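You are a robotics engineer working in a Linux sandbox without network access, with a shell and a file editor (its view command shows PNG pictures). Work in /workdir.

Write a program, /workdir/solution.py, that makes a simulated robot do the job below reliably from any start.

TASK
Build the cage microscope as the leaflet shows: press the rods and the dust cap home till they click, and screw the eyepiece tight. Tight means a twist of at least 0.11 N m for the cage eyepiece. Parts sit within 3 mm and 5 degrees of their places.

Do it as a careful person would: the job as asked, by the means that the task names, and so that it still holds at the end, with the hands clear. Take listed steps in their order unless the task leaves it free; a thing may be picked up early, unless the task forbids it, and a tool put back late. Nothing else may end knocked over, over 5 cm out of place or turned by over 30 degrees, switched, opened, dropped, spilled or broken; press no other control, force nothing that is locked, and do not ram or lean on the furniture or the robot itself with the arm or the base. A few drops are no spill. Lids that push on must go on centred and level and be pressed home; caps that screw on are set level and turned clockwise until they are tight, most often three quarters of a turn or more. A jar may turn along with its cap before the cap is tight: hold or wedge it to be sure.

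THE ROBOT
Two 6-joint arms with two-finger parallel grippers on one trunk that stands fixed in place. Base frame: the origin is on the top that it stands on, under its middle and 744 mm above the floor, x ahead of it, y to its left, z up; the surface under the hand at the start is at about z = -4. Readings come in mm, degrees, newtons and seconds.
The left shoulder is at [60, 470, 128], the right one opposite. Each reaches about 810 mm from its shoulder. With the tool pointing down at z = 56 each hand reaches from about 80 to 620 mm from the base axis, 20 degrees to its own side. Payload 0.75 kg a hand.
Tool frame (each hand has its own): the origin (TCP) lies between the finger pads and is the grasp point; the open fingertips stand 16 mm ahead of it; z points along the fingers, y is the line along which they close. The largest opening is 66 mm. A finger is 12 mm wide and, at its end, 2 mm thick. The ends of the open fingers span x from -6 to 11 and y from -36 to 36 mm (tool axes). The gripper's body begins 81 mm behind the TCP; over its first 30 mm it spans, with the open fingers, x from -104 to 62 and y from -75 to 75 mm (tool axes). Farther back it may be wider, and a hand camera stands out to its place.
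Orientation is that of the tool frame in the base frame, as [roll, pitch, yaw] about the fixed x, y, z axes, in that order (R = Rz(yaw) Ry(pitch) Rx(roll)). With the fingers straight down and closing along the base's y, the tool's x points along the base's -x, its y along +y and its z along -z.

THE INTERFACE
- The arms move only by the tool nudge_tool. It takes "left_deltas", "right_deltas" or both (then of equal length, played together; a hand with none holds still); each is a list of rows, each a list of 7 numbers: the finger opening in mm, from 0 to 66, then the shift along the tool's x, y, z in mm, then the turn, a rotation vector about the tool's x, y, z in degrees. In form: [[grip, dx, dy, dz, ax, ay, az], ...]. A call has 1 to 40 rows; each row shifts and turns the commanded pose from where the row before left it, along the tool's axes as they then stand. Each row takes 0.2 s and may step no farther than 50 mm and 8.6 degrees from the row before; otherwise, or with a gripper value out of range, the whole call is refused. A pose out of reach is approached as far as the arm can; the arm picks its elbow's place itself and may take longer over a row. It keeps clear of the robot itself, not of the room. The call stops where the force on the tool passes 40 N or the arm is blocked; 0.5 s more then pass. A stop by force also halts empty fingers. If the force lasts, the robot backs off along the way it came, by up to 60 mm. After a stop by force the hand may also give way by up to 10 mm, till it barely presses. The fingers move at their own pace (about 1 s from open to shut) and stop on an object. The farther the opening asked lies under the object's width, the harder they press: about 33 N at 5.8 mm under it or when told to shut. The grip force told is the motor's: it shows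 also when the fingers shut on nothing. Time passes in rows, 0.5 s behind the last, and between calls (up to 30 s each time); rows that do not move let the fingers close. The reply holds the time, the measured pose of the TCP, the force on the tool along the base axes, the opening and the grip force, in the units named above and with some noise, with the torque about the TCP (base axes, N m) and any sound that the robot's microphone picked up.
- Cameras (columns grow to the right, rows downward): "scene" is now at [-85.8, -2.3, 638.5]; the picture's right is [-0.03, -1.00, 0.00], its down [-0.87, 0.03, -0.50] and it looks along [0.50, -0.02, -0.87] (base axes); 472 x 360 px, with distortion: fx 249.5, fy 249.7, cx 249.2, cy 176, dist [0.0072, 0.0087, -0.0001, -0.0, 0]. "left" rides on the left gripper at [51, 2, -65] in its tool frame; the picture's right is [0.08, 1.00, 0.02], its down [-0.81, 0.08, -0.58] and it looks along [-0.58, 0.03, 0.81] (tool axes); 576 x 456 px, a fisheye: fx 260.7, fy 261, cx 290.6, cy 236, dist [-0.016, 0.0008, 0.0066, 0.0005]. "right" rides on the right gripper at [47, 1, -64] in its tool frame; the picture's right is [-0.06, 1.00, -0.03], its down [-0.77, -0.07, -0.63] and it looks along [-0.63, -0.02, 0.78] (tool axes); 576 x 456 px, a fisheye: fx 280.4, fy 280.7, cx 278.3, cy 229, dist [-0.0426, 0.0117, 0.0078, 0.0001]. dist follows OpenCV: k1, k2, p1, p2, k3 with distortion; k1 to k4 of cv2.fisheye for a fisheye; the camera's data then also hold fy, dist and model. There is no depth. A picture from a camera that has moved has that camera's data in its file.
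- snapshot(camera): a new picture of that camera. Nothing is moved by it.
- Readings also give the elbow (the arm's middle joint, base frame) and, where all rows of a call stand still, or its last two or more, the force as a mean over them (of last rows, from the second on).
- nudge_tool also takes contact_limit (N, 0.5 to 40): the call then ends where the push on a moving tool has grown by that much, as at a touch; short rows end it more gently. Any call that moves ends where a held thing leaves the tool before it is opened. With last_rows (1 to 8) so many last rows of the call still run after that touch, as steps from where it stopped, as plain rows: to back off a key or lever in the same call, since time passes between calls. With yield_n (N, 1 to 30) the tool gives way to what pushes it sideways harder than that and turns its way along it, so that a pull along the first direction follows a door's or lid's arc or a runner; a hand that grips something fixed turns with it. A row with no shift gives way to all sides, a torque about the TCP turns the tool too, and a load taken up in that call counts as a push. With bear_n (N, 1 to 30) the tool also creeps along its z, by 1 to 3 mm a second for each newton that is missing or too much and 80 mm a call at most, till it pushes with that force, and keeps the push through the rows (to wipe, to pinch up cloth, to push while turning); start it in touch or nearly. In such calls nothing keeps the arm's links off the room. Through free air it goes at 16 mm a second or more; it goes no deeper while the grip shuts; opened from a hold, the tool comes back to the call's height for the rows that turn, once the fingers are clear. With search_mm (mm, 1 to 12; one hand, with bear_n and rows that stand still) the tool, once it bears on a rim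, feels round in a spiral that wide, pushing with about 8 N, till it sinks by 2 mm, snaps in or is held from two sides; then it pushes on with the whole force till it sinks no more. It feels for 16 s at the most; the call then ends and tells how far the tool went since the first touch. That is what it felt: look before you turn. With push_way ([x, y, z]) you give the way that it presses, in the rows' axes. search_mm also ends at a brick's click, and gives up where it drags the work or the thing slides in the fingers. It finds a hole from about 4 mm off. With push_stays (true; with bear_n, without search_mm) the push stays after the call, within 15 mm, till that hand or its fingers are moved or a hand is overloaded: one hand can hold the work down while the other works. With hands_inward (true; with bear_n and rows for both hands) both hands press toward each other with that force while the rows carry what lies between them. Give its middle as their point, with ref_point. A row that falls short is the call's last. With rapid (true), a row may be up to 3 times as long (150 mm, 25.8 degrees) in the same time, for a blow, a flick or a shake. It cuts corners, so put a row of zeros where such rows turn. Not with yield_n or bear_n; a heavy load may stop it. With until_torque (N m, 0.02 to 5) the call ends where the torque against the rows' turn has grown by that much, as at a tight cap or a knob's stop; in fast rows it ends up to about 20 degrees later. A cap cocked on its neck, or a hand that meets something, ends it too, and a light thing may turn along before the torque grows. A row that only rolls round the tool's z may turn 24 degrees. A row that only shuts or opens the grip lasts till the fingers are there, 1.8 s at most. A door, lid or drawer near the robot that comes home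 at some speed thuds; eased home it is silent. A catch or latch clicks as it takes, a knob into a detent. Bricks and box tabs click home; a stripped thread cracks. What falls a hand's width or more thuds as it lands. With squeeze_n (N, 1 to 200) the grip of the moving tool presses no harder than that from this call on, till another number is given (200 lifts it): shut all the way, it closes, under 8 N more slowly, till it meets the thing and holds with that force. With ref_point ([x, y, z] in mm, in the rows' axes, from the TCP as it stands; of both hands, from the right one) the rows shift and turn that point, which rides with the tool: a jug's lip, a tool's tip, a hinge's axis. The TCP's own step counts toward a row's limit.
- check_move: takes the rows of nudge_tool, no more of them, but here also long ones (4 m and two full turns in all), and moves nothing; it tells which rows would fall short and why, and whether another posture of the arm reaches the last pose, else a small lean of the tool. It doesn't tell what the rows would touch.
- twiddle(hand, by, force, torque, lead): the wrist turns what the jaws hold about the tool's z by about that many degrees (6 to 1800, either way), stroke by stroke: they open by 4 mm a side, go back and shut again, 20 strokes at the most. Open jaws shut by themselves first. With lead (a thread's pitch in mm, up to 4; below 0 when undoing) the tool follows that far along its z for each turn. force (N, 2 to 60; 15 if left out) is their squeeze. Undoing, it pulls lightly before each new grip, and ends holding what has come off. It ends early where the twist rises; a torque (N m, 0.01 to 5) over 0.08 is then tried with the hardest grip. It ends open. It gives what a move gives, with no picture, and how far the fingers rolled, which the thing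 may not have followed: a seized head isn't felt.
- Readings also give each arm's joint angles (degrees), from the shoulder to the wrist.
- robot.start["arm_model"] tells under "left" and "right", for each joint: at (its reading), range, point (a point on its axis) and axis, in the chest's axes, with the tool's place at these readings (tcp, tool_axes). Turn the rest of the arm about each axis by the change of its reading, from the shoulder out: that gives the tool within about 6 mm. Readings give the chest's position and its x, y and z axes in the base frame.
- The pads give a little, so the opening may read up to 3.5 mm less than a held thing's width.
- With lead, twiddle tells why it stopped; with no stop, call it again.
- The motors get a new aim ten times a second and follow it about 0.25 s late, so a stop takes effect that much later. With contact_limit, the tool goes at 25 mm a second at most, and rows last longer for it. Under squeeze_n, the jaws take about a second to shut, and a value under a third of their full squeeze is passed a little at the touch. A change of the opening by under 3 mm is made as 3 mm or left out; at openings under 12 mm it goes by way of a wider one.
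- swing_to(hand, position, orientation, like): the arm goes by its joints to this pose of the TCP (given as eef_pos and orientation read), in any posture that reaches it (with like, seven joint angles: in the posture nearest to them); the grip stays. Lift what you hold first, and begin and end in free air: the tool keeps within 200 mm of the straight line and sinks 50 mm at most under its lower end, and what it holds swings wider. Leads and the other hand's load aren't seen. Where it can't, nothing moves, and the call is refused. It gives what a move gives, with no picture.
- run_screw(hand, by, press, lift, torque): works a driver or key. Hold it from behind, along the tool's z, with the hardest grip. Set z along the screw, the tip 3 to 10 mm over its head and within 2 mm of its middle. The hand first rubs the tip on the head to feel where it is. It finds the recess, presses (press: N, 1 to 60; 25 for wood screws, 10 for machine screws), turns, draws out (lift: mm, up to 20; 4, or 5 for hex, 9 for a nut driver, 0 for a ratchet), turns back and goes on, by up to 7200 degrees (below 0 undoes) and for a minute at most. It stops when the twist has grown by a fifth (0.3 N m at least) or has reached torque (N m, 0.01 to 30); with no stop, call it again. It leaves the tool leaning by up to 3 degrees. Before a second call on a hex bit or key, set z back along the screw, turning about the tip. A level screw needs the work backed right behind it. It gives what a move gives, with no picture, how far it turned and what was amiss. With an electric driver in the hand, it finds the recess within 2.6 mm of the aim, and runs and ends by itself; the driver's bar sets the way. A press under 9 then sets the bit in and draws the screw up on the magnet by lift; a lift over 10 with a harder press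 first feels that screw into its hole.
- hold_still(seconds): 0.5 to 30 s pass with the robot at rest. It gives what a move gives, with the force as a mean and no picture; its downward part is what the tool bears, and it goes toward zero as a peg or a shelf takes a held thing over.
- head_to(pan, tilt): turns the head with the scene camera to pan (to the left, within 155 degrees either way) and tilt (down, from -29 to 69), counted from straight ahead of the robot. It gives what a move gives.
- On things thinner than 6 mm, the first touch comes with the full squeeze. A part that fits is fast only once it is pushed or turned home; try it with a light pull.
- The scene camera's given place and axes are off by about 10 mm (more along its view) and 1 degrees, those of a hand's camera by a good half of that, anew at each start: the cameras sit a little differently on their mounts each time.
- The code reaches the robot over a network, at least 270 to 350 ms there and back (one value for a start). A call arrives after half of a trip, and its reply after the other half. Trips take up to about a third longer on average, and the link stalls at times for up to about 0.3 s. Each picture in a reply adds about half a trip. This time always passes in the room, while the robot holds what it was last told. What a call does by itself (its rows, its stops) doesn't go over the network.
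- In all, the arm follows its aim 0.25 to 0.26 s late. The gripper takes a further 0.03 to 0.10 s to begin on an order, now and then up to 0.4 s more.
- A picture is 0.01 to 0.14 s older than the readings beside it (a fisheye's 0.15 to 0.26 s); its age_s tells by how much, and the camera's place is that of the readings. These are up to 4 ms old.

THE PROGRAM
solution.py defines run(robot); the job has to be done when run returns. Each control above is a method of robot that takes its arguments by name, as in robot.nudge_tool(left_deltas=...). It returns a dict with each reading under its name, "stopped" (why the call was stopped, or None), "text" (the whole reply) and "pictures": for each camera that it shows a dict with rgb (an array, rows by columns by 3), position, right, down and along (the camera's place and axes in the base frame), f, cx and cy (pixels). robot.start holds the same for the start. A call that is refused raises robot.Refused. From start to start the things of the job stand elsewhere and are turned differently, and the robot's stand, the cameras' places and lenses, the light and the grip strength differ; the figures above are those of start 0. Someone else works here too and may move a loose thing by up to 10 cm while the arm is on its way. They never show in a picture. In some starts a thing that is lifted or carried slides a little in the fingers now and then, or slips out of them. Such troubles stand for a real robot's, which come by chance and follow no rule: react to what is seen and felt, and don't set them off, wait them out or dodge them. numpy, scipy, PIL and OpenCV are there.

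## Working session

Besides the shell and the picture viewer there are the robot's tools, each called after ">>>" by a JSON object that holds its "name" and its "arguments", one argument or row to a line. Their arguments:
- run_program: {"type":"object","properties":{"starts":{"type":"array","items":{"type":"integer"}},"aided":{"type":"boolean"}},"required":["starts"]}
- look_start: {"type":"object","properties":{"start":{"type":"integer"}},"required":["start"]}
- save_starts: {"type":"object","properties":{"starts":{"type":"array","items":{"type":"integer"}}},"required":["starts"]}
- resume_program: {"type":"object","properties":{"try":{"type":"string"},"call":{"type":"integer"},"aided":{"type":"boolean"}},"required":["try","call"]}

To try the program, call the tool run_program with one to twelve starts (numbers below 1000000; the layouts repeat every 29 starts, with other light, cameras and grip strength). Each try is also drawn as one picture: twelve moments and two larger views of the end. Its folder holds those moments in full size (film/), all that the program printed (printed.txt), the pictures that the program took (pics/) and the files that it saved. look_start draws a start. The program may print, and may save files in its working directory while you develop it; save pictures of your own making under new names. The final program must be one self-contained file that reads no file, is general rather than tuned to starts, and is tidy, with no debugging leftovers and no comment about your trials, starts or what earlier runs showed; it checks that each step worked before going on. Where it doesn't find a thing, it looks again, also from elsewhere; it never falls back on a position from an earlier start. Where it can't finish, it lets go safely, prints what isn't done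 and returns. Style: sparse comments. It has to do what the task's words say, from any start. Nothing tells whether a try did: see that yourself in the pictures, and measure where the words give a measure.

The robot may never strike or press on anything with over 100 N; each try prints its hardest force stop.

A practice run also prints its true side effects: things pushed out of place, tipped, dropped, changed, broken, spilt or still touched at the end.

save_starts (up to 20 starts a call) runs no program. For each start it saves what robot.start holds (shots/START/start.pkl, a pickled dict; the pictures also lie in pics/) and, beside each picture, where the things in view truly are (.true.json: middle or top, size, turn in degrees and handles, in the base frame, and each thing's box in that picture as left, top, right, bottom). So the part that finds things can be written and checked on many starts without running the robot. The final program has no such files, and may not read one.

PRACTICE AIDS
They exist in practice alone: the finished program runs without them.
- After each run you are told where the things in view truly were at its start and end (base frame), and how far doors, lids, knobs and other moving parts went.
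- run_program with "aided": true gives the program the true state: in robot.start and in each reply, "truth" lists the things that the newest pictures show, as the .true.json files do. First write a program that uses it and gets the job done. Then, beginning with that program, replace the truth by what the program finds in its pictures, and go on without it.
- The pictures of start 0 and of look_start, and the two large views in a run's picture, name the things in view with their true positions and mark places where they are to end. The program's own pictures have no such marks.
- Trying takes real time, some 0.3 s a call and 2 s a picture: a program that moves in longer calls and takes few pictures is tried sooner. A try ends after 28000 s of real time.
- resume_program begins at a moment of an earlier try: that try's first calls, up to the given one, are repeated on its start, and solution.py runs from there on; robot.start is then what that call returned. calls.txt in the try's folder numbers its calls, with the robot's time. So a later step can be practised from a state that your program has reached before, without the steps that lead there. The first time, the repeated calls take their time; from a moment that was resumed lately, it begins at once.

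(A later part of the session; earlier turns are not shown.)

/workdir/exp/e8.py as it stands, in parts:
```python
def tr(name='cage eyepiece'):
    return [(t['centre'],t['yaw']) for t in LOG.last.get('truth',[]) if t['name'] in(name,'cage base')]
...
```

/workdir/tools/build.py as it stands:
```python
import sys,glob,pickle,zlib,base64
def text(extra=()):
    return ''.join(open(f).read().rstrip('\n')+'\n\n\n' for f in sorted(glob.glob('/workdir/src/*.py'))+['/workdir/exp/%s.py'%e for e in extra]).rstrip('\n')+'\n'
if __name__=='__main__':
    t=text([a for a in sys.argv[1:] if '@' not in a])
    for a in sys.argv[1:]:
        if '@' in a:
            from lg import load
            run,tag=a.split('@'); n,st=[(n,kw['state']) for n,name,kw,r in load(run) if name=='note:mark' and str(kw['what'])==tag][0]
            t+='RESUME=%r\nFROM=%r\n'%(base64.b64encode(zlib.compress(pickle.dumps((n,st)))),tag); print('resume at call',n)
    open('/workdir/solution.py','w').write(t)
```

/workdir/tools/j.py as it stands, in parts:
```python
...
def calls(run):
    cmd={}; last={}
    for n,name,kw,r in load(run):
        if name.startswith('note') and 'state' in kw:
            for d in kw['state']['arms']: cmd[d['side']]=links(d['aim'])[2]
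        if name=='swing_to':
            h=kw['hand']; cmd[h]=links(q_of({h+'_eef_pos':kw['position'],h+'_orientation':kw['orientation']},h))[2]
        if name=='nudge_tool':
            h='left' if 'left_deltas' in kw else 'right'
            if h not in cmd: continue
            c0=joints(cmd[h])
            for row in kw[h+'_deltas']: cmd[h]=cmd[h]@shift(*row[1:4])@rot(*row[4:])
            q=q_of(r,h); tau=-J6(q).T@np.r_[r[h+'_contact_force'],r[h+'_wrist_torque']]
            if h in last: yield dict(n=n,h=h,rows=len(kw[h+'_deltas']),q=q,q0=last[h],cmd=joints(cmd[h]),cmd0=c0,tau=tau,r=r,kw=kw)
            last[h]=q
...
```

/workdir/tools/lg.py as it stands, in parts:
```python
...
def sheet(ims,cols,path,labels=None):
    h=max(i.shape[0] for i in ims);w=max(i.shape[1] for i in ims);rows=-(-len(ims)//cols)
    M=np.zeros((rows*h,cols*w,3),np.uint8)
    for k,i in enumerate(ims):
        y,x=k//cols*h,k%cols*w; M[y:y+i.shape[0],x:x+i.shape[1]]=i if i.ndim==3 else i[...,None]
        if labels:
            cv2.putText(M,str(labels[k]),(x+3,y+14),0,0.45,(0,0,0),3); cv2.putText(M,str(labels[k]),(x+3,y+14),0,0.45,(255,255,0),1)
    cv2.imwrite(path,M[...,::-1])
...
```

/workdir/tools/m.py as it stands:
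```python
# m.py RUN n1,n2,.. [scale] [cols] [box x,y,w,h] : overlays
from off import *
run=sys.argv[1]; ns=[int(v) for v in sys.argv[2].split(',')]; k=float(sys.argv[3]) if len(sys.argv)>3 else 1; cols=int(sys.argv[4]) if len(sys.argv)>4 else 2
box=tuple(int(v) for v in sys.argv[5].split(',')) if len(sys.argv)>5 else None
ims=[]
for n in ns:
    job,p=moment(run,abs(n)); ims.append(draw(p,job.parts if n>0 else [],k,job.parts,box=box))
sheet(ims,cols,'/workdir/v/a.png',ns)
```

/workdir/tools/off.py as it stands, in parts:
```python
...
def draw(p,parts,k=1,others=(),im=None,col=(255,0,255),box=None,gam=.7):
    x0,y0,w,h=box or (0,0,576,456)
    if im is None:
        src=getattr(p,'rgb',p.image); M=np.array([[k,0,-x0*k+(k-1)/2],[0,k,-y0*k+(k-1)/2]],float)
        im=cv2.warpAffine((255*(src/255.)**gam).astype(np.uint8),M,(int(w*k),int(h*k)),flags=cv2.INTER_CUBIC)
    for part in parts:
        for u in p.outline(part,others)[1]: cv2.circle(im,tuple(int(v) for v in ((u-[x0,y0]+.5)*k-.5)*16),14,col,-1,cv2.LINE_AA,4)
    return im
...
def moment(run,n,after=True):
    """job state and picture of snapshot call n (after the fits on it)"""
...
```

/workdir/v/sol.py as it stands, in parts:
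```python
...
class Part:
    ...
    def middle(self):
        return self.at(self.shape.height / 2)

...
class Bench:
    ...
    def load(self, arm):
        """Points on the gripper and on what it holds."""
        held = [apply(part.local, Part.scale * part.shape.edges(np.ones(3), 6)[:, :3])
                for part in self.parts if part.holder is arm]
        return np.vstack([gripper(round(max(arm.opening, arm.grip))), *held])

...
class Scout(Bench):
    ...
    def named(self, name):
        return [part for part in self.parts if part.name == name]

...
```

```bash
cd /workdir; awk 'NR%10==1{print $1,$4,$9,$NF}' /tmp/mon.txt | tr '\n' ';'; echo; cat > tools/tr.sh <<'E'
#!/bin/bash
# tr.sh RUN : troubles of all starts
for d in /workdir/runs/$1_start*; do echo "== $(basename $d)"; grep -E "TROUBLE|CRASH|END|Error" $d/dev.txt | grep -v "torque grew" | sed 's/run carry_out//; s/carry_out //; s/build_in //; s/stopped in row//' | cut -c1-${2:-130} | head -${3:-9}; done
E
chmod +x tools/tr.sh; tools/tr.sh 027
```

```text
16:55:22 356 0.92 13868;17:00:22 1869 17.46 210740;17:05:23 1937 3.24 221556;17:10:23 1765 0.95 220396;17:15:24 1639 0.66 219704;17:20:24 675 0.16 205844;
== 027_start1
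[685] TROUBLE the fingers missed the eyepiece < fetch take
[756] TROUBLE the fingers missed the eyepiece < fetch take
[823] TROUBLE the fingers missed the eyepiece < fetch take
[893] TROUBLE the fingers missed the eyepiece < fetch take
[962] TROUBLE the fingers missed the eyepiece < fetch take
[1027] TROUBLE the fingers missed the eyepiece < fetch take
[1037] END 12 real 1581
== 027_start12
[711] TROUBLE the fingers missed the eyepiece < fetch take
[745] TROUBLE the fingers missed the eyepiece < fetch take
[777] TROUBLE the fingers missed the eyepiece < fetch take
[816] TROUBLE the fingers missed the eyepiece < fetch take
[848] TROUBLE the fingers missed the eyepiece < fetch take
[883] TROUBLE the fingers missed the eyepiece < fetch take
[894] END 12 real 1405
== 027_start13
[283] TROUBLE the plate is not where it was < fetch take confirm
[486] TROUBLE  33 (left hand): the held thing left the tool; the commanded pose is now the measured  < insert travel follow send c
[722] TROUBLE the fingers missed the eyepiece < fetch take
[738] CRASH Traceback (most recent call last):
    try: old(Log(robot)); say('END',len(JOB.built),'real',round(time.time()-LOG.t0))
ValueError: not enough values to unpack (expected 2, got 0)
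== 027_start16
[534] TROUBLE the long tube is not where it was < fetch take confirm
[594] TROUBLE the head plate cannot be reached <  fetch feasible
[606] TROUBLE the head plate cannot be reached <  fetch feasible
[621] TROUBLE the head plate cannot be reached <  fetch feasible
[635] TROUBLE the head plate cannot be reached <  fetch feasible
[650] TROUBLE the head plate cannot be reached <  fetch feasible
[662] TROUBLE the head plate cannot be reached <  fetch feasible
[664] END 11 real 1156
== 027_start2
[592] TROUBLE the fingers missed the eyepiece < fetch take
[640] TROUBLE the fingers missed the eyepiece < fetch take
[690] TROUBLE the fingers missed the eyepiece < fetch take
[739] TROUBLE the fingers missed the eyepiece < fetch take
[774] TROUBLE the fingers missed the eyepiece < fetch take
[809] TROUBLE the fingers missed the eyepiece < fetch take
[820] END 12 real 1361
== 027_start21
[681] TROUBLE the fingers missed the eyepiece < fetch take
[743] TROUBLE the fingers missed the eyepiece < fetch take
[782] TROUBLE the fingers missed the eyepiece < fetch take
[815] TROUBLE the fingers missed the eyepiece < fetch take
[848] TROUBLE the fingers missed the eyepiece < fetch take
[909] TROUBLE the fingers missed the eyepiece < fetch take
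[921] END 12 real 1502
== 027_start23
[231] TROUBLE  4 (right hand): the held thing left the tool; the commanded pose is now the measured  < insert travel follow send c
[293] TROUBLE the rod is not where it was < fetch take confirm
[333] TROUBLE the rod cannot be reached <  fetch feasible
[612] TROUBLE  4 (left hand): the force on the tool passed its limit at 41 N (the readings are from  < insert bear send command
[703] TROUBLE the rod is not fast < <module>  build_in
[734] TROUBLE the rod is not fast < <module>  build_in
[737] END 3 real 1234
== 027_start26
[713] END 14 real 1331
== 027_start27
[199] TROUBLE  5 (left hand): the held thing left the tool; the commanded pose is now the measured o < insert travel follow send c
[255] TROUBLE the rod cannot be reached <  fetch feasible
[299] TROUBLE the rod cannot be reached <  fetch feasible
[332] TROUBLE the rod cannot be reached <  fetch feasible
[377] TROUBLE the rod cannot be reached <  fetch feasible
[403] TROUBLE the rod cannot be reached <  fetch feasible
[406] END 2 real 815
== 027_start28
[793] END 14 real 1377
```

```bash
cd /workdir; sed -n '/mark 12/,$p' runs/027_start2/dev.txt | grep -v tumbled | cut -c1-170 | head -14; for s in 1 12 13 21 26 28; do grep -E "take eyepiece" runs/027_start$s/dev.txt | head -2| cut -c1-170; done; grep -A22 CRASH runs/027_start13/dev.txt | grep -v "\^\^\|~~" | tail -8;  tail -12 runs/027_start13/dev.txt; cd tools; python3 - <<'E'
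from off import *
for n,name,kw,r in load('../runs/027_start2'):
    if 589<=n<=594 and 'left_opening' in r: print(n,name,r['left_opening'],r['left_eef_pos'],r['left_contact_force'],[(t['centre'],t['yaw']) for t in r.get('truth',[]) if 'eyep' in t['name']])
E
python3 m.py ../runs/027_start2 591 1.3 1
```

```text
[579] ==== mark 12 real 1095
[579] take eyepiece left cost 6.94 lean -61 [ -6.   4. 135. -37.  50. 126.] [-43.  28.  81. -61.  83. -71.] to [278.  18. 134.]
[585] fit eyepiece  0.8 [-0.68 -0.14  0.29] [ 0.    0.   -0.37]
[585] fit eyepiece  0.8 [-0.69 -0.16  0.27] [ 0.   -0.   -0.37]
[590] hover [ 0.58 -0.27 -0.1 ] [-0.1   0.02  0.14] 5
[591] fit eyepiece  0.77 [0.13 0.55 0.36] [-0.   -0.   -0.18]
[591] fit eyepiece  0.77 [0.14 0.54 0.36] [-0.   -0.   -0.17]
[592] TROUBLE the fingers missed the eyepiece < carry_out build_in fetch take
[604] fit base  0.7 [-0.46  0.1   1.47] [ 0.    0.   -0.21]
[611] fit eyepiece  0.48 [ 2.88 -1.77 -0.78] [ 0.   -0.    2.82]
[617] fit eyepiece  0.21 [-0.84  7.64 -0.18] [0. 0. 0.]
[624] fit eyepiece  0.31 [ 0.13 -2.54  0.12] [ 0.  0. -0.]
[630] take eyepiece left cost 6.81 lean -61 [ -6.   4. 135. -38.  49. 124.] [-43.  28.  80. -61.  83. -71.] to [278.  18. 135.]
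[633] fit eyepiece  0.78 [-0.2   0.22 -0.01] [-0.   -0.   -0.12]
[651] take eyepiece right cost 8.86 lean 98 [ 87.   4. 129.  -6.  55. 163.] [ 50.  60.  31.   5.  86. -69.] to [440. -17.  15.]
[672] take eyepiece left cost 2.86 lean -61 [-50.  34.  85.  -8.  34.  16.] [-47.  32.  74. -63.  70. -84.] to [302. -52. 133.]
[701] take eyepiece right cost 3.44 lean -61 [  23.   20.  111.   33.   60. -121.] [ 74.  38.  66. -64.  69. -85.] to [391.  36. 121.]
[735] take eyepiece right cost 3.65 lean -61 [  23.   19.  112.   33.   59. -121.] [ 74.  38.  66. -64.  69. -85.] to [391.  36. 122.]
[708] take eyepiece right cost 4.14 lean -61 [ 58.  13. 121. -36.  23.  64.] [41. 31. 76. 63. 78. 78.] to [317.  -2. 130.]
[646] take eyepiece right cost 8.16 lean 90 [48. 51. 49. -4. 79.  3.] [81. 33. 84. -4. 63. 81.] to [131.   0.  14.]
[669] take eyepiece right cost 3.77 lean -61 [  67.   42.   72.   22.   80. -120.] [45. 28. 83. 62. 68. 79.] to [312.  12. 126.]
[563] take eyepiece right cost 11.13 lean 61 [39. 59. 38. 22. 94. 63.] [  53.   26.  123.   89.   53. -144.] to [180. -40.   0.]
[595] take eyepiece right cost 1.79 lean 0 [ 75.  26.  95.  -3.  59. 119.] [ 62.  40.  45.  -4.  95. 114.] to [322.   1. 130.]
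[639] take eyepiece left cost 6.43 lean 61 [-57.  62.  33.  23. 102.  58.] [ -39.   13.  108.   62.   78. -120.] to [468. 361. 137.]
    mark(job,i); old(job,step); part=job.built[-1]; say('done',part.name,part.local[:3,3]/Part.scale,part.fast,true_of(part),true_of(job.base))
  File "solution.py", line 1332, in carry_out
    self.recover(step, part)
  File "solution.py", line 1311, in recover
    self.locate(part, guesses)
  File "solution.py", line 1035, in locate
    if track(pictures, part, [2, 2, .5, 0, 0, 2], self.parts) > .55:
  File "solution.py", line 1412, in <lambda>
    new=lambda *a,**k: f(old,*a,**k)
                       ~^^^^^^^^^^^^
  File "solution.py", line 1421, in _
    T=part.pose(); r=old(pictures,part,*a,**k)
                     ~~~^^^^^^^^^^^^^^^^^^^^^^
  File "solution.py", line 628, in track
    scores = support(pictures, part, others, np.array([motion(pivot, x * spread) for x in GUESSES]))
  File "solution.py", line 594, in support
    hits, counts = zip(*(picture.support(member, moves, others)
    ^^^^^^^^^^^^
ValueError: not enough values to unpack (expected 2, got 0)

589 nudge_tool 47.1 [319.7, 348.1, 23.9] [0.8, -0.6, 1.6] [([314.0, 323.0, 10.0], 76.0)]
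590 nudge_tool 47.1 [320.1, 348.1, 20.7] [2.0, 0.0, 2.2] [([314.0, 323.0, 10.0], 76.0)]
592 nudge_tool 23.1 [320.7, 348.2, 20.5] [0.2, 0.2, 2.9] [([315.0, 323.0, 10.0], -15.0)]
593 nudge_tool 28.2 [320.0, 348.7, 20.2] [1.2, -1.0, 1.2] [([316.0, 322.0, 10.0], -14.0)]
594 nudge_tool 28.2 [319.9, 349.1, 68.9] [-0.4, 0.6, -4.6] [([316.0, 322.0, 10.0], -12.0)]
```

View /workdir/v/a.png

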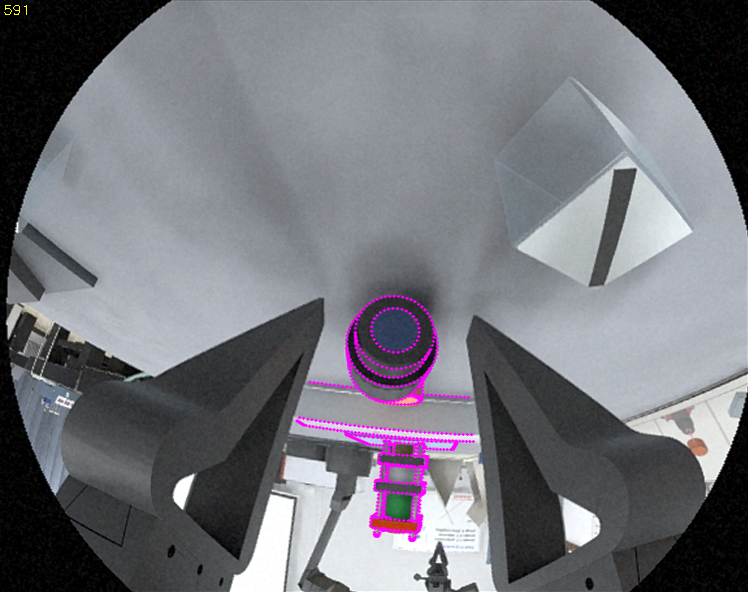

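```bash
cd /workdir/tools; cat > h1.py <<'E'
# h1.py RUN from to name : calls with the true place of the named things
from off import *
run,a,b,name=sys.argv[1],int(sys.argv[2]),int(sys.argv[3]),sys.argv[4]
for n,nm,kw,r in load(run):
    if a<=n<=b and 'left_opening' in r:
        h=kw.get('hand') or ('left' if 'left_deltas' in kw else 'right')
        print(n,nm[:5],len(kw.get(h+'_deltas',[])),r['time_s'],h[0],r[h+'_opening'],r[h+'_eef_pos'],r[h+'_contact_force'],[(t['centre'],t['tilt']) for t in sorted(r.get('truth',[]),key=lambda t:norm(np.subtract(t['centre'],r[h+'_eef_pos']))) if name in t['name']][:int(sys.argv[5]) if len(sys.argv)>5 else 1])
E
python3 h1.py ../runs/027_start13 483 488 obj; python3 h1.py ../runs/027_start23 227 233 'cage rod' 2; python3 h1.py ../runs/027_start27 195 201 'cage rod' 3; sed -n '/^\[486\]/,/^\[530\]/p' ../runs/027_start13/dev.txt | cut -c1-120 | grep -v "^.*!"
```

```text
483 nudge 2 993.4 l 53.0 [469.0, 70.9, 20.5] [-3.1, 1.1, 3.2] [([409.0, 328.0, 7.0], 0)]
484 nudge 8 995.9 l 53.0 [468.0, 71.8, 53.8] [-0.8, 0.4, -3.9] [([409.0, 328.0, 7.0], 0)]
485 nudge 13 999.8 l 53.0 [457.9, 84.3, 267.7] [-6.1, 4.5, -4.8] [([409.0, 328.0, 7.0], 0)]
486 nudge 33 1007.7 l 0.0 [319.3, 0.3, 269.8] [-0.8, 1.6, -1.3] [([409.0, 328.0, 7.0], 0)]
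487 nudge 2 1009.3 l 5.9 [319.8, 0.1, 269.9] [0.9, -2.9, 1.1] [([409.0, 328.0, 7.0], 0)]
488 nudge 12 1012.6 l 5.9 [313.6, 12.5, 307.0] [0.5, -2.3, -1.3] [([409.0, 328.0, 7.0], 0)]
227 nudge 4 464.3 r 21.8 [306.5, 63.1, 123.9] [3.5, 6.2, -0.5] [([308.0, 59.0, 58.0], 2), ([352.0, 49.0, 58.0], 3)]
229 nudge 2 466.4 r 4.5 [305.6, 63.0, 123.8] [3.5, 6.1, 0.2] [([308.0, 59.0, 58.0], 3), ([352.0, 49.0, 58.0], 3)]
230 nudge 7 468.6 r 4.5 [306.5, 63.7, 156.4] [-3.1, -6.2, -2.5] [([308.0, 59.0, 91.0], 3), ([352.0, 49.0, 58.0], 3)]
231 nudge 6 471.1 r 0.0 [298.1, 46.4, 211.6] [-5.0, -10.8, -4.3] [([352.0, 49.0, 58.0], 3), ([246.0, -29.0, 64.0], 0)]
232 nudge 2 473.2 r 5.9 [298.0, 45.1, 214.8] [-3.0, -6.7, -2.3] [([352.0, 49.0, 58.0], 3), ([246.0, -29.0, 64.0], 0)]
233 nudge 12 476.4 r 5.9 [291.8, 26.7, 250.3] [3.8, 8.8, 2.2] [([246.0, -29.0, 64.0], 0), ([352.0, 49.0, 58.0], 3)]
195 nudge 3 422.9 l 21.4 [311.1, 181.9, 131.6] [0.5, -0.5, 1.4] [([310.0, 183.0, 64.0], 4), ([268.0, 192.0, 64.0], 2), ([310.0, 82.0, 71.0], 0)]
197 nudge 2 425.0 l 5.3 [311.5, 182.0, 130.8] [0.1, -0.5, 2.5] [([310.0, 183.0, 64.0], 4), ([268.0, 192.0, 64.0], 2), ([310.0, 82.0, 71.0], 0)]
198 nudge 7 427.3 l 5.3 [311.0, 180.6, 164.5] [1.6, 0.1, -2.4] [([310.0, 182.0, 98.0], 3), ([268.0, 192.0, 64.0], 2), ([310.0, 82.0, 71.0], 0)]
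199 nudge 8 430.1 l 0.0 [310.8, 179.6, 254.4] [-0.2, -0.3, 0.6] [([268.0, 192.0, 64.0], 2), ([310.0, 82.0, 71.0], 0), ([216.0, 202.0, 64.0], 3)]
200 nudge 2 431.5 l 6.0 [310.8, 179.6, 254.4] [0.7, 0.5, -0.8] [([268.0, 192.0, 64.0], 2), ([310.0, 82.0, 71.0], 0), ([216.0, 202.0, 64.0], 3)]
201 nudge 12 434.7 l 6.0 [309.7, 181.0, 311.5] [-4.6, 4.9, -5.3] [([268.0, 192.0, 64.0], 2), ([310.0, 82.0, 71.0], 0), ([216.0, 202.0, 64.0], 3)]
[486] TROUBLE stopped in row 33 (left hand): the held thing left the tool; the commanded pose is now the measured  < car
[500] fit base  0.72 [ 0.26 -0.34  0.07] [ 0.    0.   -0.12]
[511] fit plate  0.03 [-1.8  -0.63  0.02] [0.   0.   1.38]
[522] fit plate  0.28 [-3.92  4.76 -1.07] [0.   0.   0.92]
[532] fit plate  0.0 [0. 0. 0.] [0. 0. 0.]
[532]   tumbled plate [525, 532] 0.85 [111. -27.   6.] 0
[532]   tumbled plate [525, 532] 0.21 [137. -30.  27.] 90
[532]   tumbled plate [532, 525] 0.24 [138. -56.  27.] 90
[532]   tumbled plate [525, 532] 0.16 [117. -10.   6.] 0
[532]   tumbled plate [525, 532] 0.23 [378. 144.  27.] 90
[545]   tumbled plate [538, 545] 0.84 [112. -26.   6.] 0
[545] take plate right cost 6.5 lean 30 [  71.   30.   92.   32.   65. -116.] [ 71.  28.  81. -30.  57.  77.] to [317.  
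[552] fit plate  0.92 [-0.26  0.35 -0.2 ] [0.   0.   0.06]
[552] fit plate  0.92 [-0.25  0.35 -0.19] [0.   0.   0.06]
[557] hover [ 0.47 -0.65 -0.32] [-0.71  0.19 -0.06] 5
[558] fit plate  0.91 [ 0.21  0.14 -0.12] [0. 0. 0.]
[558] fit plate  0.91 [ 0.21  0.14 -0.12] [0.   0.   0.01]
[560] opening 53.0 width 53.59
[565] fit plate held 0.84 [-0.16  0.02 -0.02] [-0.1  -0.06 -0.07]
[565] fit plate held 0.84 [-0.17  0.02 -0.02] [-0.1  -0.06 -0.08]
[565] fit base  0.6 [ 0.2  -0.01  0.92] [-0.09 -0.38 -0.39]
[575] hover [-0.57 -0.27  0.88] [-0.16  0.05  0.09] 10
[576]   sink plate [ -0.22  -0.67 135.2 ] ([321.0, -1.0, 139.0], 9.0, 0) [1.6 6.3 0.6]
[577]   glide plate [  0.03  -0.77 133.3 ] ([321.0, -1.0, 137.0], 9.0, 0) [2.3 4.7 1.3]
[578]   move plate [-0.13  0.14 71.24] ([321.0, 0.0, 76.0], 9.0, 0) [-0.4  0.   8.5]
[586] fit base  0.49 [-0.49  0.05  0.1 ] [0.   0.   0.44]
[586] fit plate  0.75 [ 0.09  0.08 -0.16] [-0.12 -0.37 -0.72]
[586] done plate [ 0.1   0.07 71.84] False ([321.0, 0.0, 76.0], 9.0, 0) ([321.0, 0.0, 10.0], -81.0, 0)
[586] ==== mark 9 real 1094
[586] take objective left cost 8.89 lean 48 [ -40.   34.   93.   33.   88. -144.] [-44.  32.  80. -53.  69. 101.] to [31
[595] fit objective  0.85 [-0.11  0.4  -0.06] [0. 0. 0.]
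[595] fit objective  0.84 [-0.11  0.42 -0.07] [0. 0. 0.]
[600] hover [ 0.41 -0.01  0.18] [ 0.07  0.4  -0.02] 5
[601] fit objective  0.81 [-0.04 -0.27  0.32] [0. 0. 0.]
[601] fit objective  0.81 [-0.04 -0.26  0.32] [0. 0. 0.]
[603] opening 23.2 width 24.81
[609] fit objective held 0.8 [-0.17 -0.16 -0.  ] [0.04 0.08 0.  ]
[609] fit objective held 0.8 [-0.18 -0.17 -0.01] [0.03 0.09 0.  ]
[609] fit base  0.75 [ 0.96 -0.06  0.42] [-0.12  0.07  0.  ]
[610]   move objective [  1.25   0.78 148.03] ([323.0, 1.0, 154.0], -149.0, 0) [ 0.6 -1.3  2.2]
[611]   move objective [ -0.09   0.58 102.75] ([321.0, 1.0, 109.0], -149.0, 0) [ 0.6 -0.3  2.5]
[612] fit objective held 0.69 [ 0.02 -0.02 -0.01] [-0.04 -0.02 -0.  ]
[612] fit objective held 0.69 [ 0.01 -0.02 -0.01] [-0.04 -0.01 -0.  ]
[612] fit base  0.73 [0.84 0.16 0.29] [0.05 0.01 0.07]
[617] hover [-0.04  0.24  1.5 ] [-0.02  0.04 -0.01] 5
[618]   sink objective [ 0.13 -0.01 79.02] ([321.0, 0.0, 86.0], -149.0, 0) [ 1.5 -0.4  0.9]
[619]   move objective [ 0.13 -0.46 77.83] ([322.0, 0.0, 85.0], -149.0, 0) [ 1.8 -0.5  2. ]
[627] fit base  0.66 [-0.37 -0.65  0.03] [0. 0. 0.]
[627] fit objective  0.74 [ 0.15 -0.27  0.17] [-0.45  0.32 -0.  ]
[627] done objective [ 0.21 -0.22 78.17] False ([322.0, 0.0, 85.0], -149.0, 0) ([321.0, 0.0, 10.0], -81.0, 0)
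[627] ==== mark 10 real 1156
[627] take long tube left cost 8.11 lean 54 [ -51.   43.   78.   48.   87. -127.] [-42.  32.  80. -59.  71. 104.] to [31
[631] fit long tube  0.88 [-0.01  0.29 -0.03] [0. 0. 0.]
[631] fit long tube  0.88 [-0.01  0.3  -0.03] [0. 0. 0.]
[636] hover [ 0.35 -0.69  1.09] [-0.17 -0.15 -0.03] 5
[637] fit long tube  0.87 [-0.36 -0.13  0.01] [0. 0. 0.]
[637] fit long tube  0.87 [-0.36 -0.13  0.01] [0. 0. 0.]
[639] opening 33.8 width 35.73
[644] fit long tube held 0.89 [-0.57 -0.62  0.17] [0.13 0.19 0.  ]
[644] fit long tube held 0.89 [-0.63 -0.71  0.16] [0.13 0.21 0.  ]
[644] fit base  0.76 [0.56 0.02 0.44] [-0.21  0.02 -0.24]
[645]   move long tube [  1.15  -0.76 145.95] ([323.0, -1.0, 159.0], 10.0, 0) [ 1.1 -0.7  1.9]
[646]   move long tube [  0.43  -0.44 113.75] ([322.0, -1.0, 127.0], 9.0, 0) [ 0.8 -0.7  1.7]
[647] fit long tube held 0.89 [-0.01 -0.01  0.01] [-0.03 -0.   -0.  ]
[647] fit long tube held 0.89 [-0.01 -0.    0.01] [-0.02 -0.   -0.  ]
[647] fit base  0.79 [0.81 0.79 0.86] [ 0.09 -0.07 -0.23]
[662] hover [ 0.35 -0.28 -0.55] [ 0.15 -0.02 -0.04] 15
[663]   sink long tube [ 0.73 -0.46 93.47] ([322.0, -1.0, 107.0], 9.0, 0) [1.1 0.1 2.2]
[664]   glide long tube [ 0.02 -0.22 90.37] ([322.0, 0.0, 104.0], 9.0, 0) [ 0.  -0.9  1.6]
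[665]   move long tube [ 0.17 -0.49 83.72] ([322.0, -1.0, 98.0], 9.0, 0) [-0.6  0.3  4.1]
[671] fit base  0.57 [-0.69 -1.01  0.3 ] [0.   0.   0.26]
[671] fit long tube  0.8 [ 0.38 -0.08  0.45] [0.06 0.01 0.  ]
[671] done long tube [ 0.57 -0.36 84.46] False ([322.0, -1.0, 98.0], 9.0, 0) ([321.0, 0.0, 10.0], -81.0, 0)
[671] ==== mark 11 real 1219
[671] take head plate right cost 4.81 lean 0 [ 33.  11. 119.   1.  47. -17.] [  62.   37.   52.    1.   88. -126.] to [3
[677] fit head plate  0.84 [ 0.67  0.38 -0.1 ] [ 0.   0.  -0.2]
[677] fit head plate  0.84 [ 0.66  0.38 -0.09] [ 0.   0.  -0.2]
[682] hover [-0.1   0.12 -1.09] [ 0.06 -0.12  0.17] 5
[683] fit head plate  0.77 [-0.4  -0.26  0.19] [0.   0.   0.05]
[683] fit head plate  0.77 [-0.4  -0.26  0.19] [0.   0.   0.05]
[685] opening 53.0 width 53.59
[690] fit head plate held 0.41 [ 0.86 -1.08 -1.97] [-4.65  2.79 -1.2 ]
[690] fit head plate held 0.8 [ 0.83  0.05 -7.94] [-0.1  -0.36 -0.09]
[690] fit base  0.8 [-0.33  0.85 -0.7 ] [-0.11  0.32 -0.04]
[695] hover [ 0.1  -0.02 -0.9 ] [-0.36  0.18  0.02] 5
[696]   sink head plate [ -0.36  -0.04 135.27] ([322.0, 0.0, 140.0], 99.0, 1) [ 5.7 10.8  0.9]
[697]   glide head plate [ -0.23   0.19 134.95] ([322.0, 0.0, 140.0], 99.0, 1) [5.8 9.2 2.4]
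[698]   move head plate [ -0.57  -0.07 116.99] ([321.0, 0.0, 122.0], 99.0, 0) [5.7 9.8 2.9]
[708] fit base  0.38 [ 0.48 -0.97  0.  ] [0.   0.   0.21]
[708] fit head plate  0.81 [-0.18  0.46  0.49] [-0.25  0.38 -0.33]
[708] done head plate [ -0.11   0.49 116.49] False ([321.0, 0.0, 122.0], 99.0, 0) ([321.0, 0.0, 10.0], -81.0, 0)
[708] ==== mark 12 real 1272
[708] take eyepiece right cost 4.14 lean -61 [ 58.  13. 121. -36.  23.  64.] [41. 31. 76. 63. 78. 78.] to [317.  -2. 130
[715] fit eyepiece  0.83 [-0.92  0.01 -0.26] [-0.   -0.   -0.08]
[715] fit eyepiece  0.83 [-0.92  0.01 -0.26] [ 0.    0.   -0.08]
[720] hover [-0.33 -0.05  0.03] [0.05 0.12 0.12] 5
[721] fit eyepiece  0.82 [ 1.05 -0.    0.14] [-0.    0.   -0.13]
[721] fit eyepiece  0.82 [1.05 0.01 0.14] [-0.    0.   -0.11]
[722] TROUBLE the fingers missed the eyepiece < carry_out build_in fetch take
[732] fit base  0.75 [-0.59  0.39 -0.52] [ 0.    0.   -0.07]
[738] fit eyepiece  0.51 [-1.12  2.91  0.17] [ 0.   -0.    5.34]
[738] CRASH Traceback (most recent call last):
  File "solution.py", line 1481, in _
    try: old(Log(robot)); say('END',len(JOB.built),'real',round(time.time()-LOG.t0))
         ~~~^^^^^^^^^^^^
  File "solution.py", line 1360, in run
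    job.carry_out(step)
    ~~~~~~~~~~~~~^^^^^^
  File "solution.py", line 1412, in <lambda>
    new=lambda *a,**k: f(old,*a,**k)
                       ~^^^^^^^^^^^^
  File "solution.py", line 1462, in _
    mark(job,i); old(job,step); part=job.built[-1]; say('done',part.name,part.local[:3,3]/Part.scale,part.fast,true_of(p
                 ~~~^^^^^^^^^^
  File "solution.py", line 1332, in carry_out
    self.recover(step, part)
    ~~~~~~~~~~~~^^^^^^^^^^^^
  File "solution.py", line 1311, in recover
    self.locate(part, guesses)
    ~~~~~~~~~~~^^^^^^^^^^^^^^^
  File "solution.py", line 1035, in locate
    if track(pictures, part, [2, 2, .5, 0, 0, 2], self.parts) > .55:
       ~~~~~^^^^^^^^^^^^^^^^^^^^^^^^^^^^^^^^^^^^^^^^^^^^^^^^^
  File "solution.py", line 1412, in <lambda>
    new=lambda *a,**k: f(old,*a,**k)
                       ~^^^^^^^^^^^^
  File "solution.py", line 1421, in _
    T=part.pose(); r=old(pictures,part,*a,**k)
                     ~~~^^^^^^^^^^^^^^^^^^^^^^
  File "solution.py", line 628, in track
    scores = support(pictures, part, others, np.array([motion(pivot, x * spread) for x in GUESSES]))
  File "solution.py", line 594, in support
    hits, counts = zip(*(picture.support(member, moves, others)
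    ^^^^^^^^^^^^
ValueError: not enough values to unpack (expected 2, got 0)
```

```bash
cd /workdir/tools; sed -n '/^\[231\]/,/^\[640\]/p' ../runs/027_start23/dev.txt | cut -c1-135 | grep -v "^.*!\|fit base\|hover\|  move" | awk '!(/fit rod held/ && ++c%4)' | head -48
```

```text
[231] TROUBLE stopped in row 4 (right hand): the held thing left the tool; the commanded pose is now the measured  < carry_out build_in
[257] fit rod stand  0.8 [-0.   -0.24  0.58] [0.   0.   0.15]
[264] fit_rod [261, 264] 0.01 [314.  60.  67.] 7.71
[264] fit rod  0.08 [4.78 3.17 0.21] [-0.   -0.   -2.67]
[272] fit_rod [269, 272] 0.14 [280. -77.  73.] 0.6
[272] fit rod  0.14 [-0.08 -0.31  0.33] [0.   0.   0.03]
[281] fit rod  0.25 [2.35 2.   0.03] [ 0.   -0.   -0.85]
[281]   tumbled rod [281, 275] 0.25 [382.  24.   3.] 90
[281]   tumbled rod [281, 275] 0.16 [197.  79.   3.] 90
[281]   tumbled rod [275, 281] 0.13 [425. -89.   3.] 90
[281]   tumbled rod [281, 275] 0.6 [263. 132.   3.] 90
[281]   tumbled rod [281, 275] 0.58 [284. 126.   3.] 90
[288]   tumbled rod [285, 288] 0.83 [273. 134.   3.] 90
[288] take rod left cost 5.78 lean -45 [ -79.   15.  132.   81.   41. -133.] [-53.  53.  44. -43.  87. -86.] to [280. -77.  10.]
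[293] fit rod  0.32 [ 0.93  2.19 -0.23] [-0.    0.    1.46]
[293] fit rod  0.35 [12.66  2.22  0.14] [0.   0.   0.97]
[293] TROUBLE the rod is not where it was < carry_out build_in fetch take confirm
[313] fit rod stand  0.71 [0.19 0.67 0.46] [ 0.    0.   -0.17]
[321] fit rod  0.33 [ 3.16 -3.47 -0.02] [-0.    0.   -0.62]
[321]   tumbled rod [321, 317] 0.01 [238.  88.   3.] 90
[321]   tumbled rod [321, 317] 0.36 [368.  -2.   3.] 90
[321]   tumbled rod [321, 317] 0.78 [284.  22.   3.] 90
[321]   tumbled rod [317, 321] 0.44 [227.  37.   3.] 90
[321]   tumbled rod [321, 317] 0.54 [274.  21.   3.] 90
[333]   tumbled rod [326, 333] 0.68 [294.  29.   3.] 90
[333] TROUBLE the rod cannot be reached < run carry_out build_in fetch feasible
[351] fit rod stand  0.69 [ 0.02 -0.03 -0.07] [ 0.    0.   -0.03]
[360] fit rod  0.0 [0. 0. 0.] [-0.  0.  0.]
[360]   tumbled rod [360, 355] 0.47 [234.  38.   3.] 90
[360]   tumbled rod [355, 360] 0.14 [ 408. -137.    3.] 90
[360]   tumbled rod [355, 360] 0.8 [286.  24.   3.] 90
[360]   tumbled rod [360, 355] 0.76 [252.  32.   3.] 90
[360]   tumbled rod [355, 360] 0.5 [321.  17.   3.] 90
[373]   tumbled rod [365, 373] 0.42 [252.  32.   3.] 90
[385]   tumbled rod [380, 385] 0.4 [272.  24.   3.] 90
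[397]   tumbled rod [390, 397] 0.45 [305.  19.   3.] 90
[409]   tumbled rod [402, 409] 0.3 [273.  24.   3.] 90
[478]   tumbled rod [427, 423, 435] 0.63 [316. 128.   3.] 90
[478]   tumbled rod [423, 427, 435] 0.68 [334. 124.   3.] 90
[478]   tumbled rod [457, 423, 460] 0.64 [309.  25.   3.] 90
[478]   tumbled rod [478, 453, 457] 0.53 [ 516. -237.    3.] 90
[478]   tumbled rod [427, 432, 423] 0.39 [242.  38.   3.] 90
[478]   tumbled rod [443, 417, 413] 0.39 [403. 290.   3.] 90
[478]   tumbled rod [427, 435, 423] 0.74 [322. 121.   3.] 90
[478]   tumbled rod [420, 417, 427] 0.59 [499.  58.   3.] 90
[478]   tumbled rod [423, 427, 432] 0.19 [243.  93.   3.] 90
[478]   tumbled rod [423, 435, 457] 0.58 [314.  81.   3.] 90
[478]   tumbled rod [417, 439, 413] 0.57 [532. 479.   3.] 90
```

```bash
cd /workdir/tools; sed -n '/^\[479\]\|^\[48\|^\[49/,/^\[665\]/p' ../runs/027_start23/dev.txt | cut -c1-135 | grep -v "^.*!\|fit base\|hover\|tumbled" | awk '!(/fit rod held/ && ++c%4)' | head -28; python3 - <<'E'
from off import *
ims=[]
for run,n in (('23',281),('23',288),('27',255),('27',251)):
    try: job,p=moment('../runs/027_start'+run,n)
    except Exception as e: print([m for m,nm,_,_ in load('../runs/027_start'+run) if nm=='snapshot' and 225<m<260]); continue
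    ims.append(draw(p,[],1.05,gam=1))
sheet(ims,2,'/workdir/v/a.png')
E
```

```text
[486] take rod left cost 12.71 lean -61 [-45.  45.  68. -12.  94. 149.] [-55.  30.  98. -88.  39. -67.] to [280. -77.  10.]
[491] fit rod  0.72 [-2.95 -2.16 -0.07] [ 0.   -0.   -0.25]
[491] fit rod  0.7 [-0.2  -2.95 -0.29] [ 0.   -0.   -0.21]
[502] fit rod  0.58 [-1.85  0.07 -0.43] [-0.   0.   1.4]
[502] fit rod  0.58 [-2.68  0.76 -0.14] [0.   0.   0.76]
[505] opening 4.5 width 5.88
[511] fit rod held 0.72 [ 0.54 -0.14 -0.61] [-0.06 -0.31  0.02]
[512]   move rod [-19.95 -19.86 100.44] ([278.0, -75.0, 153.0], 64.0, 174) [ 3.1 -7.  -1.7]
[513]   move rod [-20.03 -18.73  42.01] ([277.0, -75.0, 96.0], 64.0, 174) [-0.1 -1.2  1.6]
[514] fit rod held 0.64 [ 0.01 -0.   -0.13] [-0.   -0.01 -0.  ]
[535]   sink rod [-20.49 -20.2   21.05] ([278.0, -76.0, 78.0], 64.0, 174) [ 0.1 -0.4  2.8]
[536]   glide rod [-21.13 -20.41  21.1 ] ([278.0, -77.0, 78.0], 64.0, 174) [0.2 0.4 3.1]
[537]   move rod [-20.18 -20.72  41.38] ([279.0, -76.0, 98.0], 65.0, 175) [ 0.   0.  -3.6]
[538]   move rod [-29.61 -37.85  48.53] ([294.0, -88.0, 105.0], 64.0, 175) [-5.1  5.8  0.5]
[539] fit rod held 0.63 [ 0.12 -0.02 -0.58] [-0.01 -0.08 -0.  ]
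[545]   sink rod [-20.02 -19.29  21.55] ([277.0, -75.0, 78.0], 65.0, 174) [1.1 0.2 2.7]
[546]   glide rod [-20.69 -19.4   21.49] ([277.0, -76.0, 78.0], 66.0, 174) [ 0.2 -0.2  4. ]
[547]   move rod [-19.6  -18.59  40.86] ([276.0, -75.0, 97.0], 65.0, 174) [-1.3  1.2 -4.8]
[548]   move rod [-28.25 -39.5   47.41] ([296.0, -86.0, 103.0], 66.0, 174) [-5.   6.   0.9]
[549] fit rod held 0.6 [ 0.16 -0.02 -0.93] [-0.02 -0.11 -0.  ]
[580]   sink rod [-23.7  -22.28  32.72] ([278.0, -79.0, 89.0], 66.0, 167) [-5.4  9.1 16.5]
[581]   move rod [-19.89 -20.67  40.52] ([278.0, -76.0, 97.0], 66.0, 168) [ 3.8 -5.8 -3.7]
[582]   move rod [-27.99 -38.58  47.23] ([294.0, -87.0, 104.0], 66.0, 168) [-4.3  4.6  0. ]
[583] fit rod held 0.51 [-0.35  0.05  1.01] [0.04 0.24 0.  ]
[604]   sink rod [-18.85 -20.08  20.02] ([278.0, -74.0, 77.0], 66.0, 171) [-0.4  0.9  3. ]
[605]   move rod [-22.69 -22.91  22.42] ([280.0, -78.0, 80.0], 66.0, 170) [-3.9  9.7 15.7]
[606]   bear rod [-23.03 -23.63  22.86] ([280.0, -78.0, 80.0], 66.0, 170) [-4.5  9.9 18.9]
[607]   bear rod [-23.24 -23.51  21.76] ([281.0, -78.0, 79.0], 66.0, 170) [-6.4 11.1 22.2]
[228, 232, 237, 242, 247, 252, 255]
```

View /workdir/v/a.png

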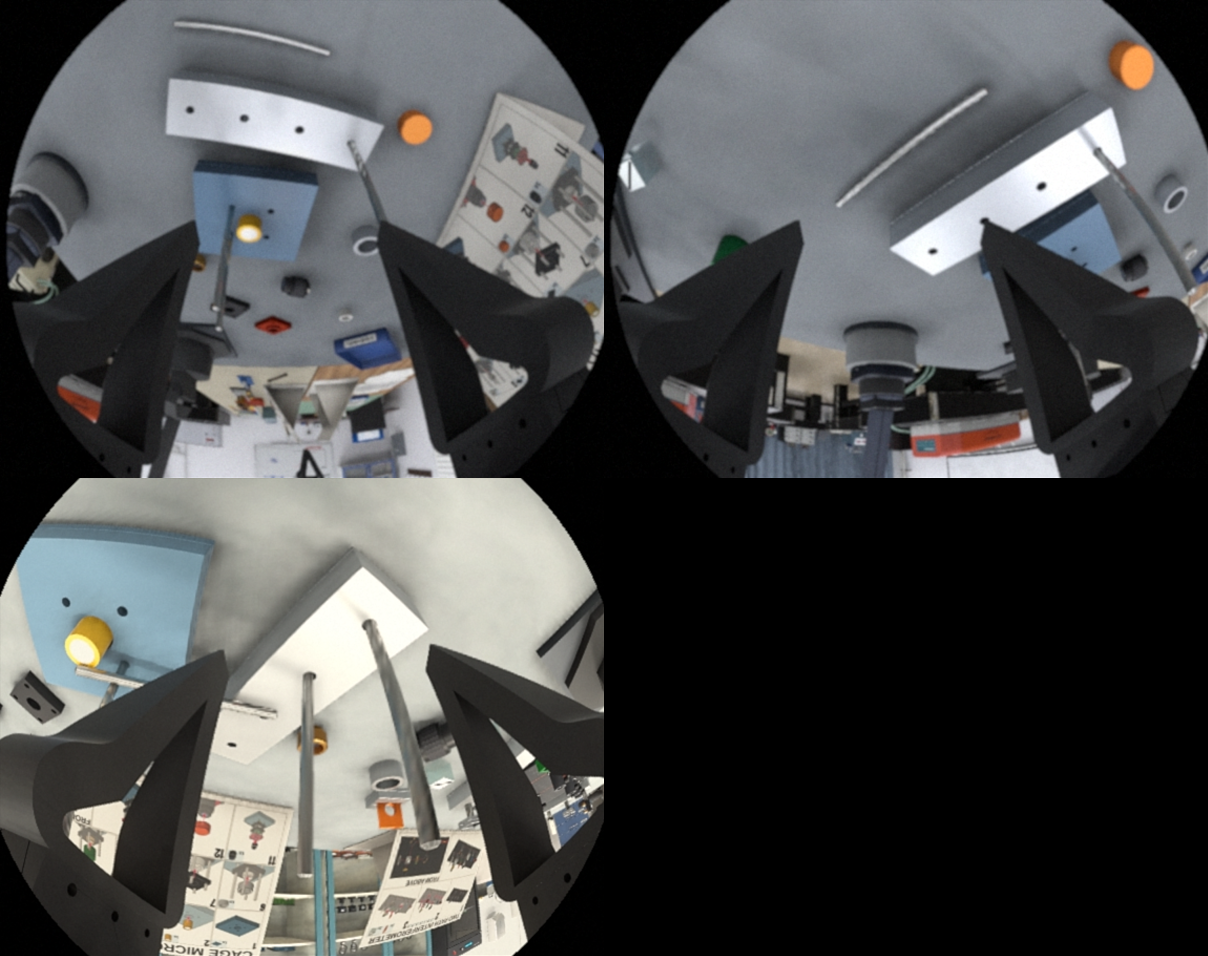

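```bash
cd /workdir/tools; python3 h1.py ../runs/027_start23 501 510 'cage rod' 1; python3 - <<'E'
from off import *
ims=[]
for n in (293,491,502,539):
    job,p=moment('../runs/027_start23',n); ims.append(draw(p,job.parts,1.05,job.parts,gam=1)); print([r.middle() for r in job.named('rod')][2])
sheet(ims,2,'/workdir/v/a.png')
E
```

```text
501 nudge 4 1066.3 l 22.1 [340.0, 124.5, 9.3] [2.0, -2.1, 4.5] [([323.0, 124.0, -6.0], 90)]
503 nudge 3 1068.5 l 22.1 [340.0, 124.5, 9.3] [1.4, -1.7, 6.2] [([323.0, 124.0, -6.0], 90)]
504 nudge 2 1069.9 l 4.5 [340.3, 126.7, 9.4] [2.7, 0.2, 8.9] [([324.0, 127.0, -6.0], 90)]
505 nudge 7 1072.1 l 4.5 [339.5, 124.5, 44.7] [1.7, -1.0, -3.6] [([323.0, 125.0, 30.0], 90)]
506 nudge 13 1076.1 l 4.5 [362.0, 78.4, 245.1] [3.5, -1.8, 2.6] [([348.0, 76.0, 229.0], 102)]
507 nudge 40 1084.9 l 4.5 [302.1, 114.3, 282.4] [-3.7, 5.1, -3.6] [([305.0, 103.0, 267.0], 112)]
508 nudge 21 1089.9 l 4.5 [298.1, -73.4, 310.1] [-2.1, 4.0, -1.4] [([297.0, -88.0, 302.0], 178)]
509 nudge 11 1092.9 l 4.5 [299.1, -80.1, 167.3] [0.2, 1.7, 31.7] [([303.0, -95.0, 159.0], 172)]
510 swing 0 1094.0 l 4.5 [298.4, -80.2, 166.8] [-1.6, 1.1, 0.4] [([302.0, -95.0, 158.0], 172)]
[240.99 -70.35  73.79]
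[241.27 -70.67  73.45]
[241.27 -70.67  73.45]
[240.7  -71.19  73.08]
```

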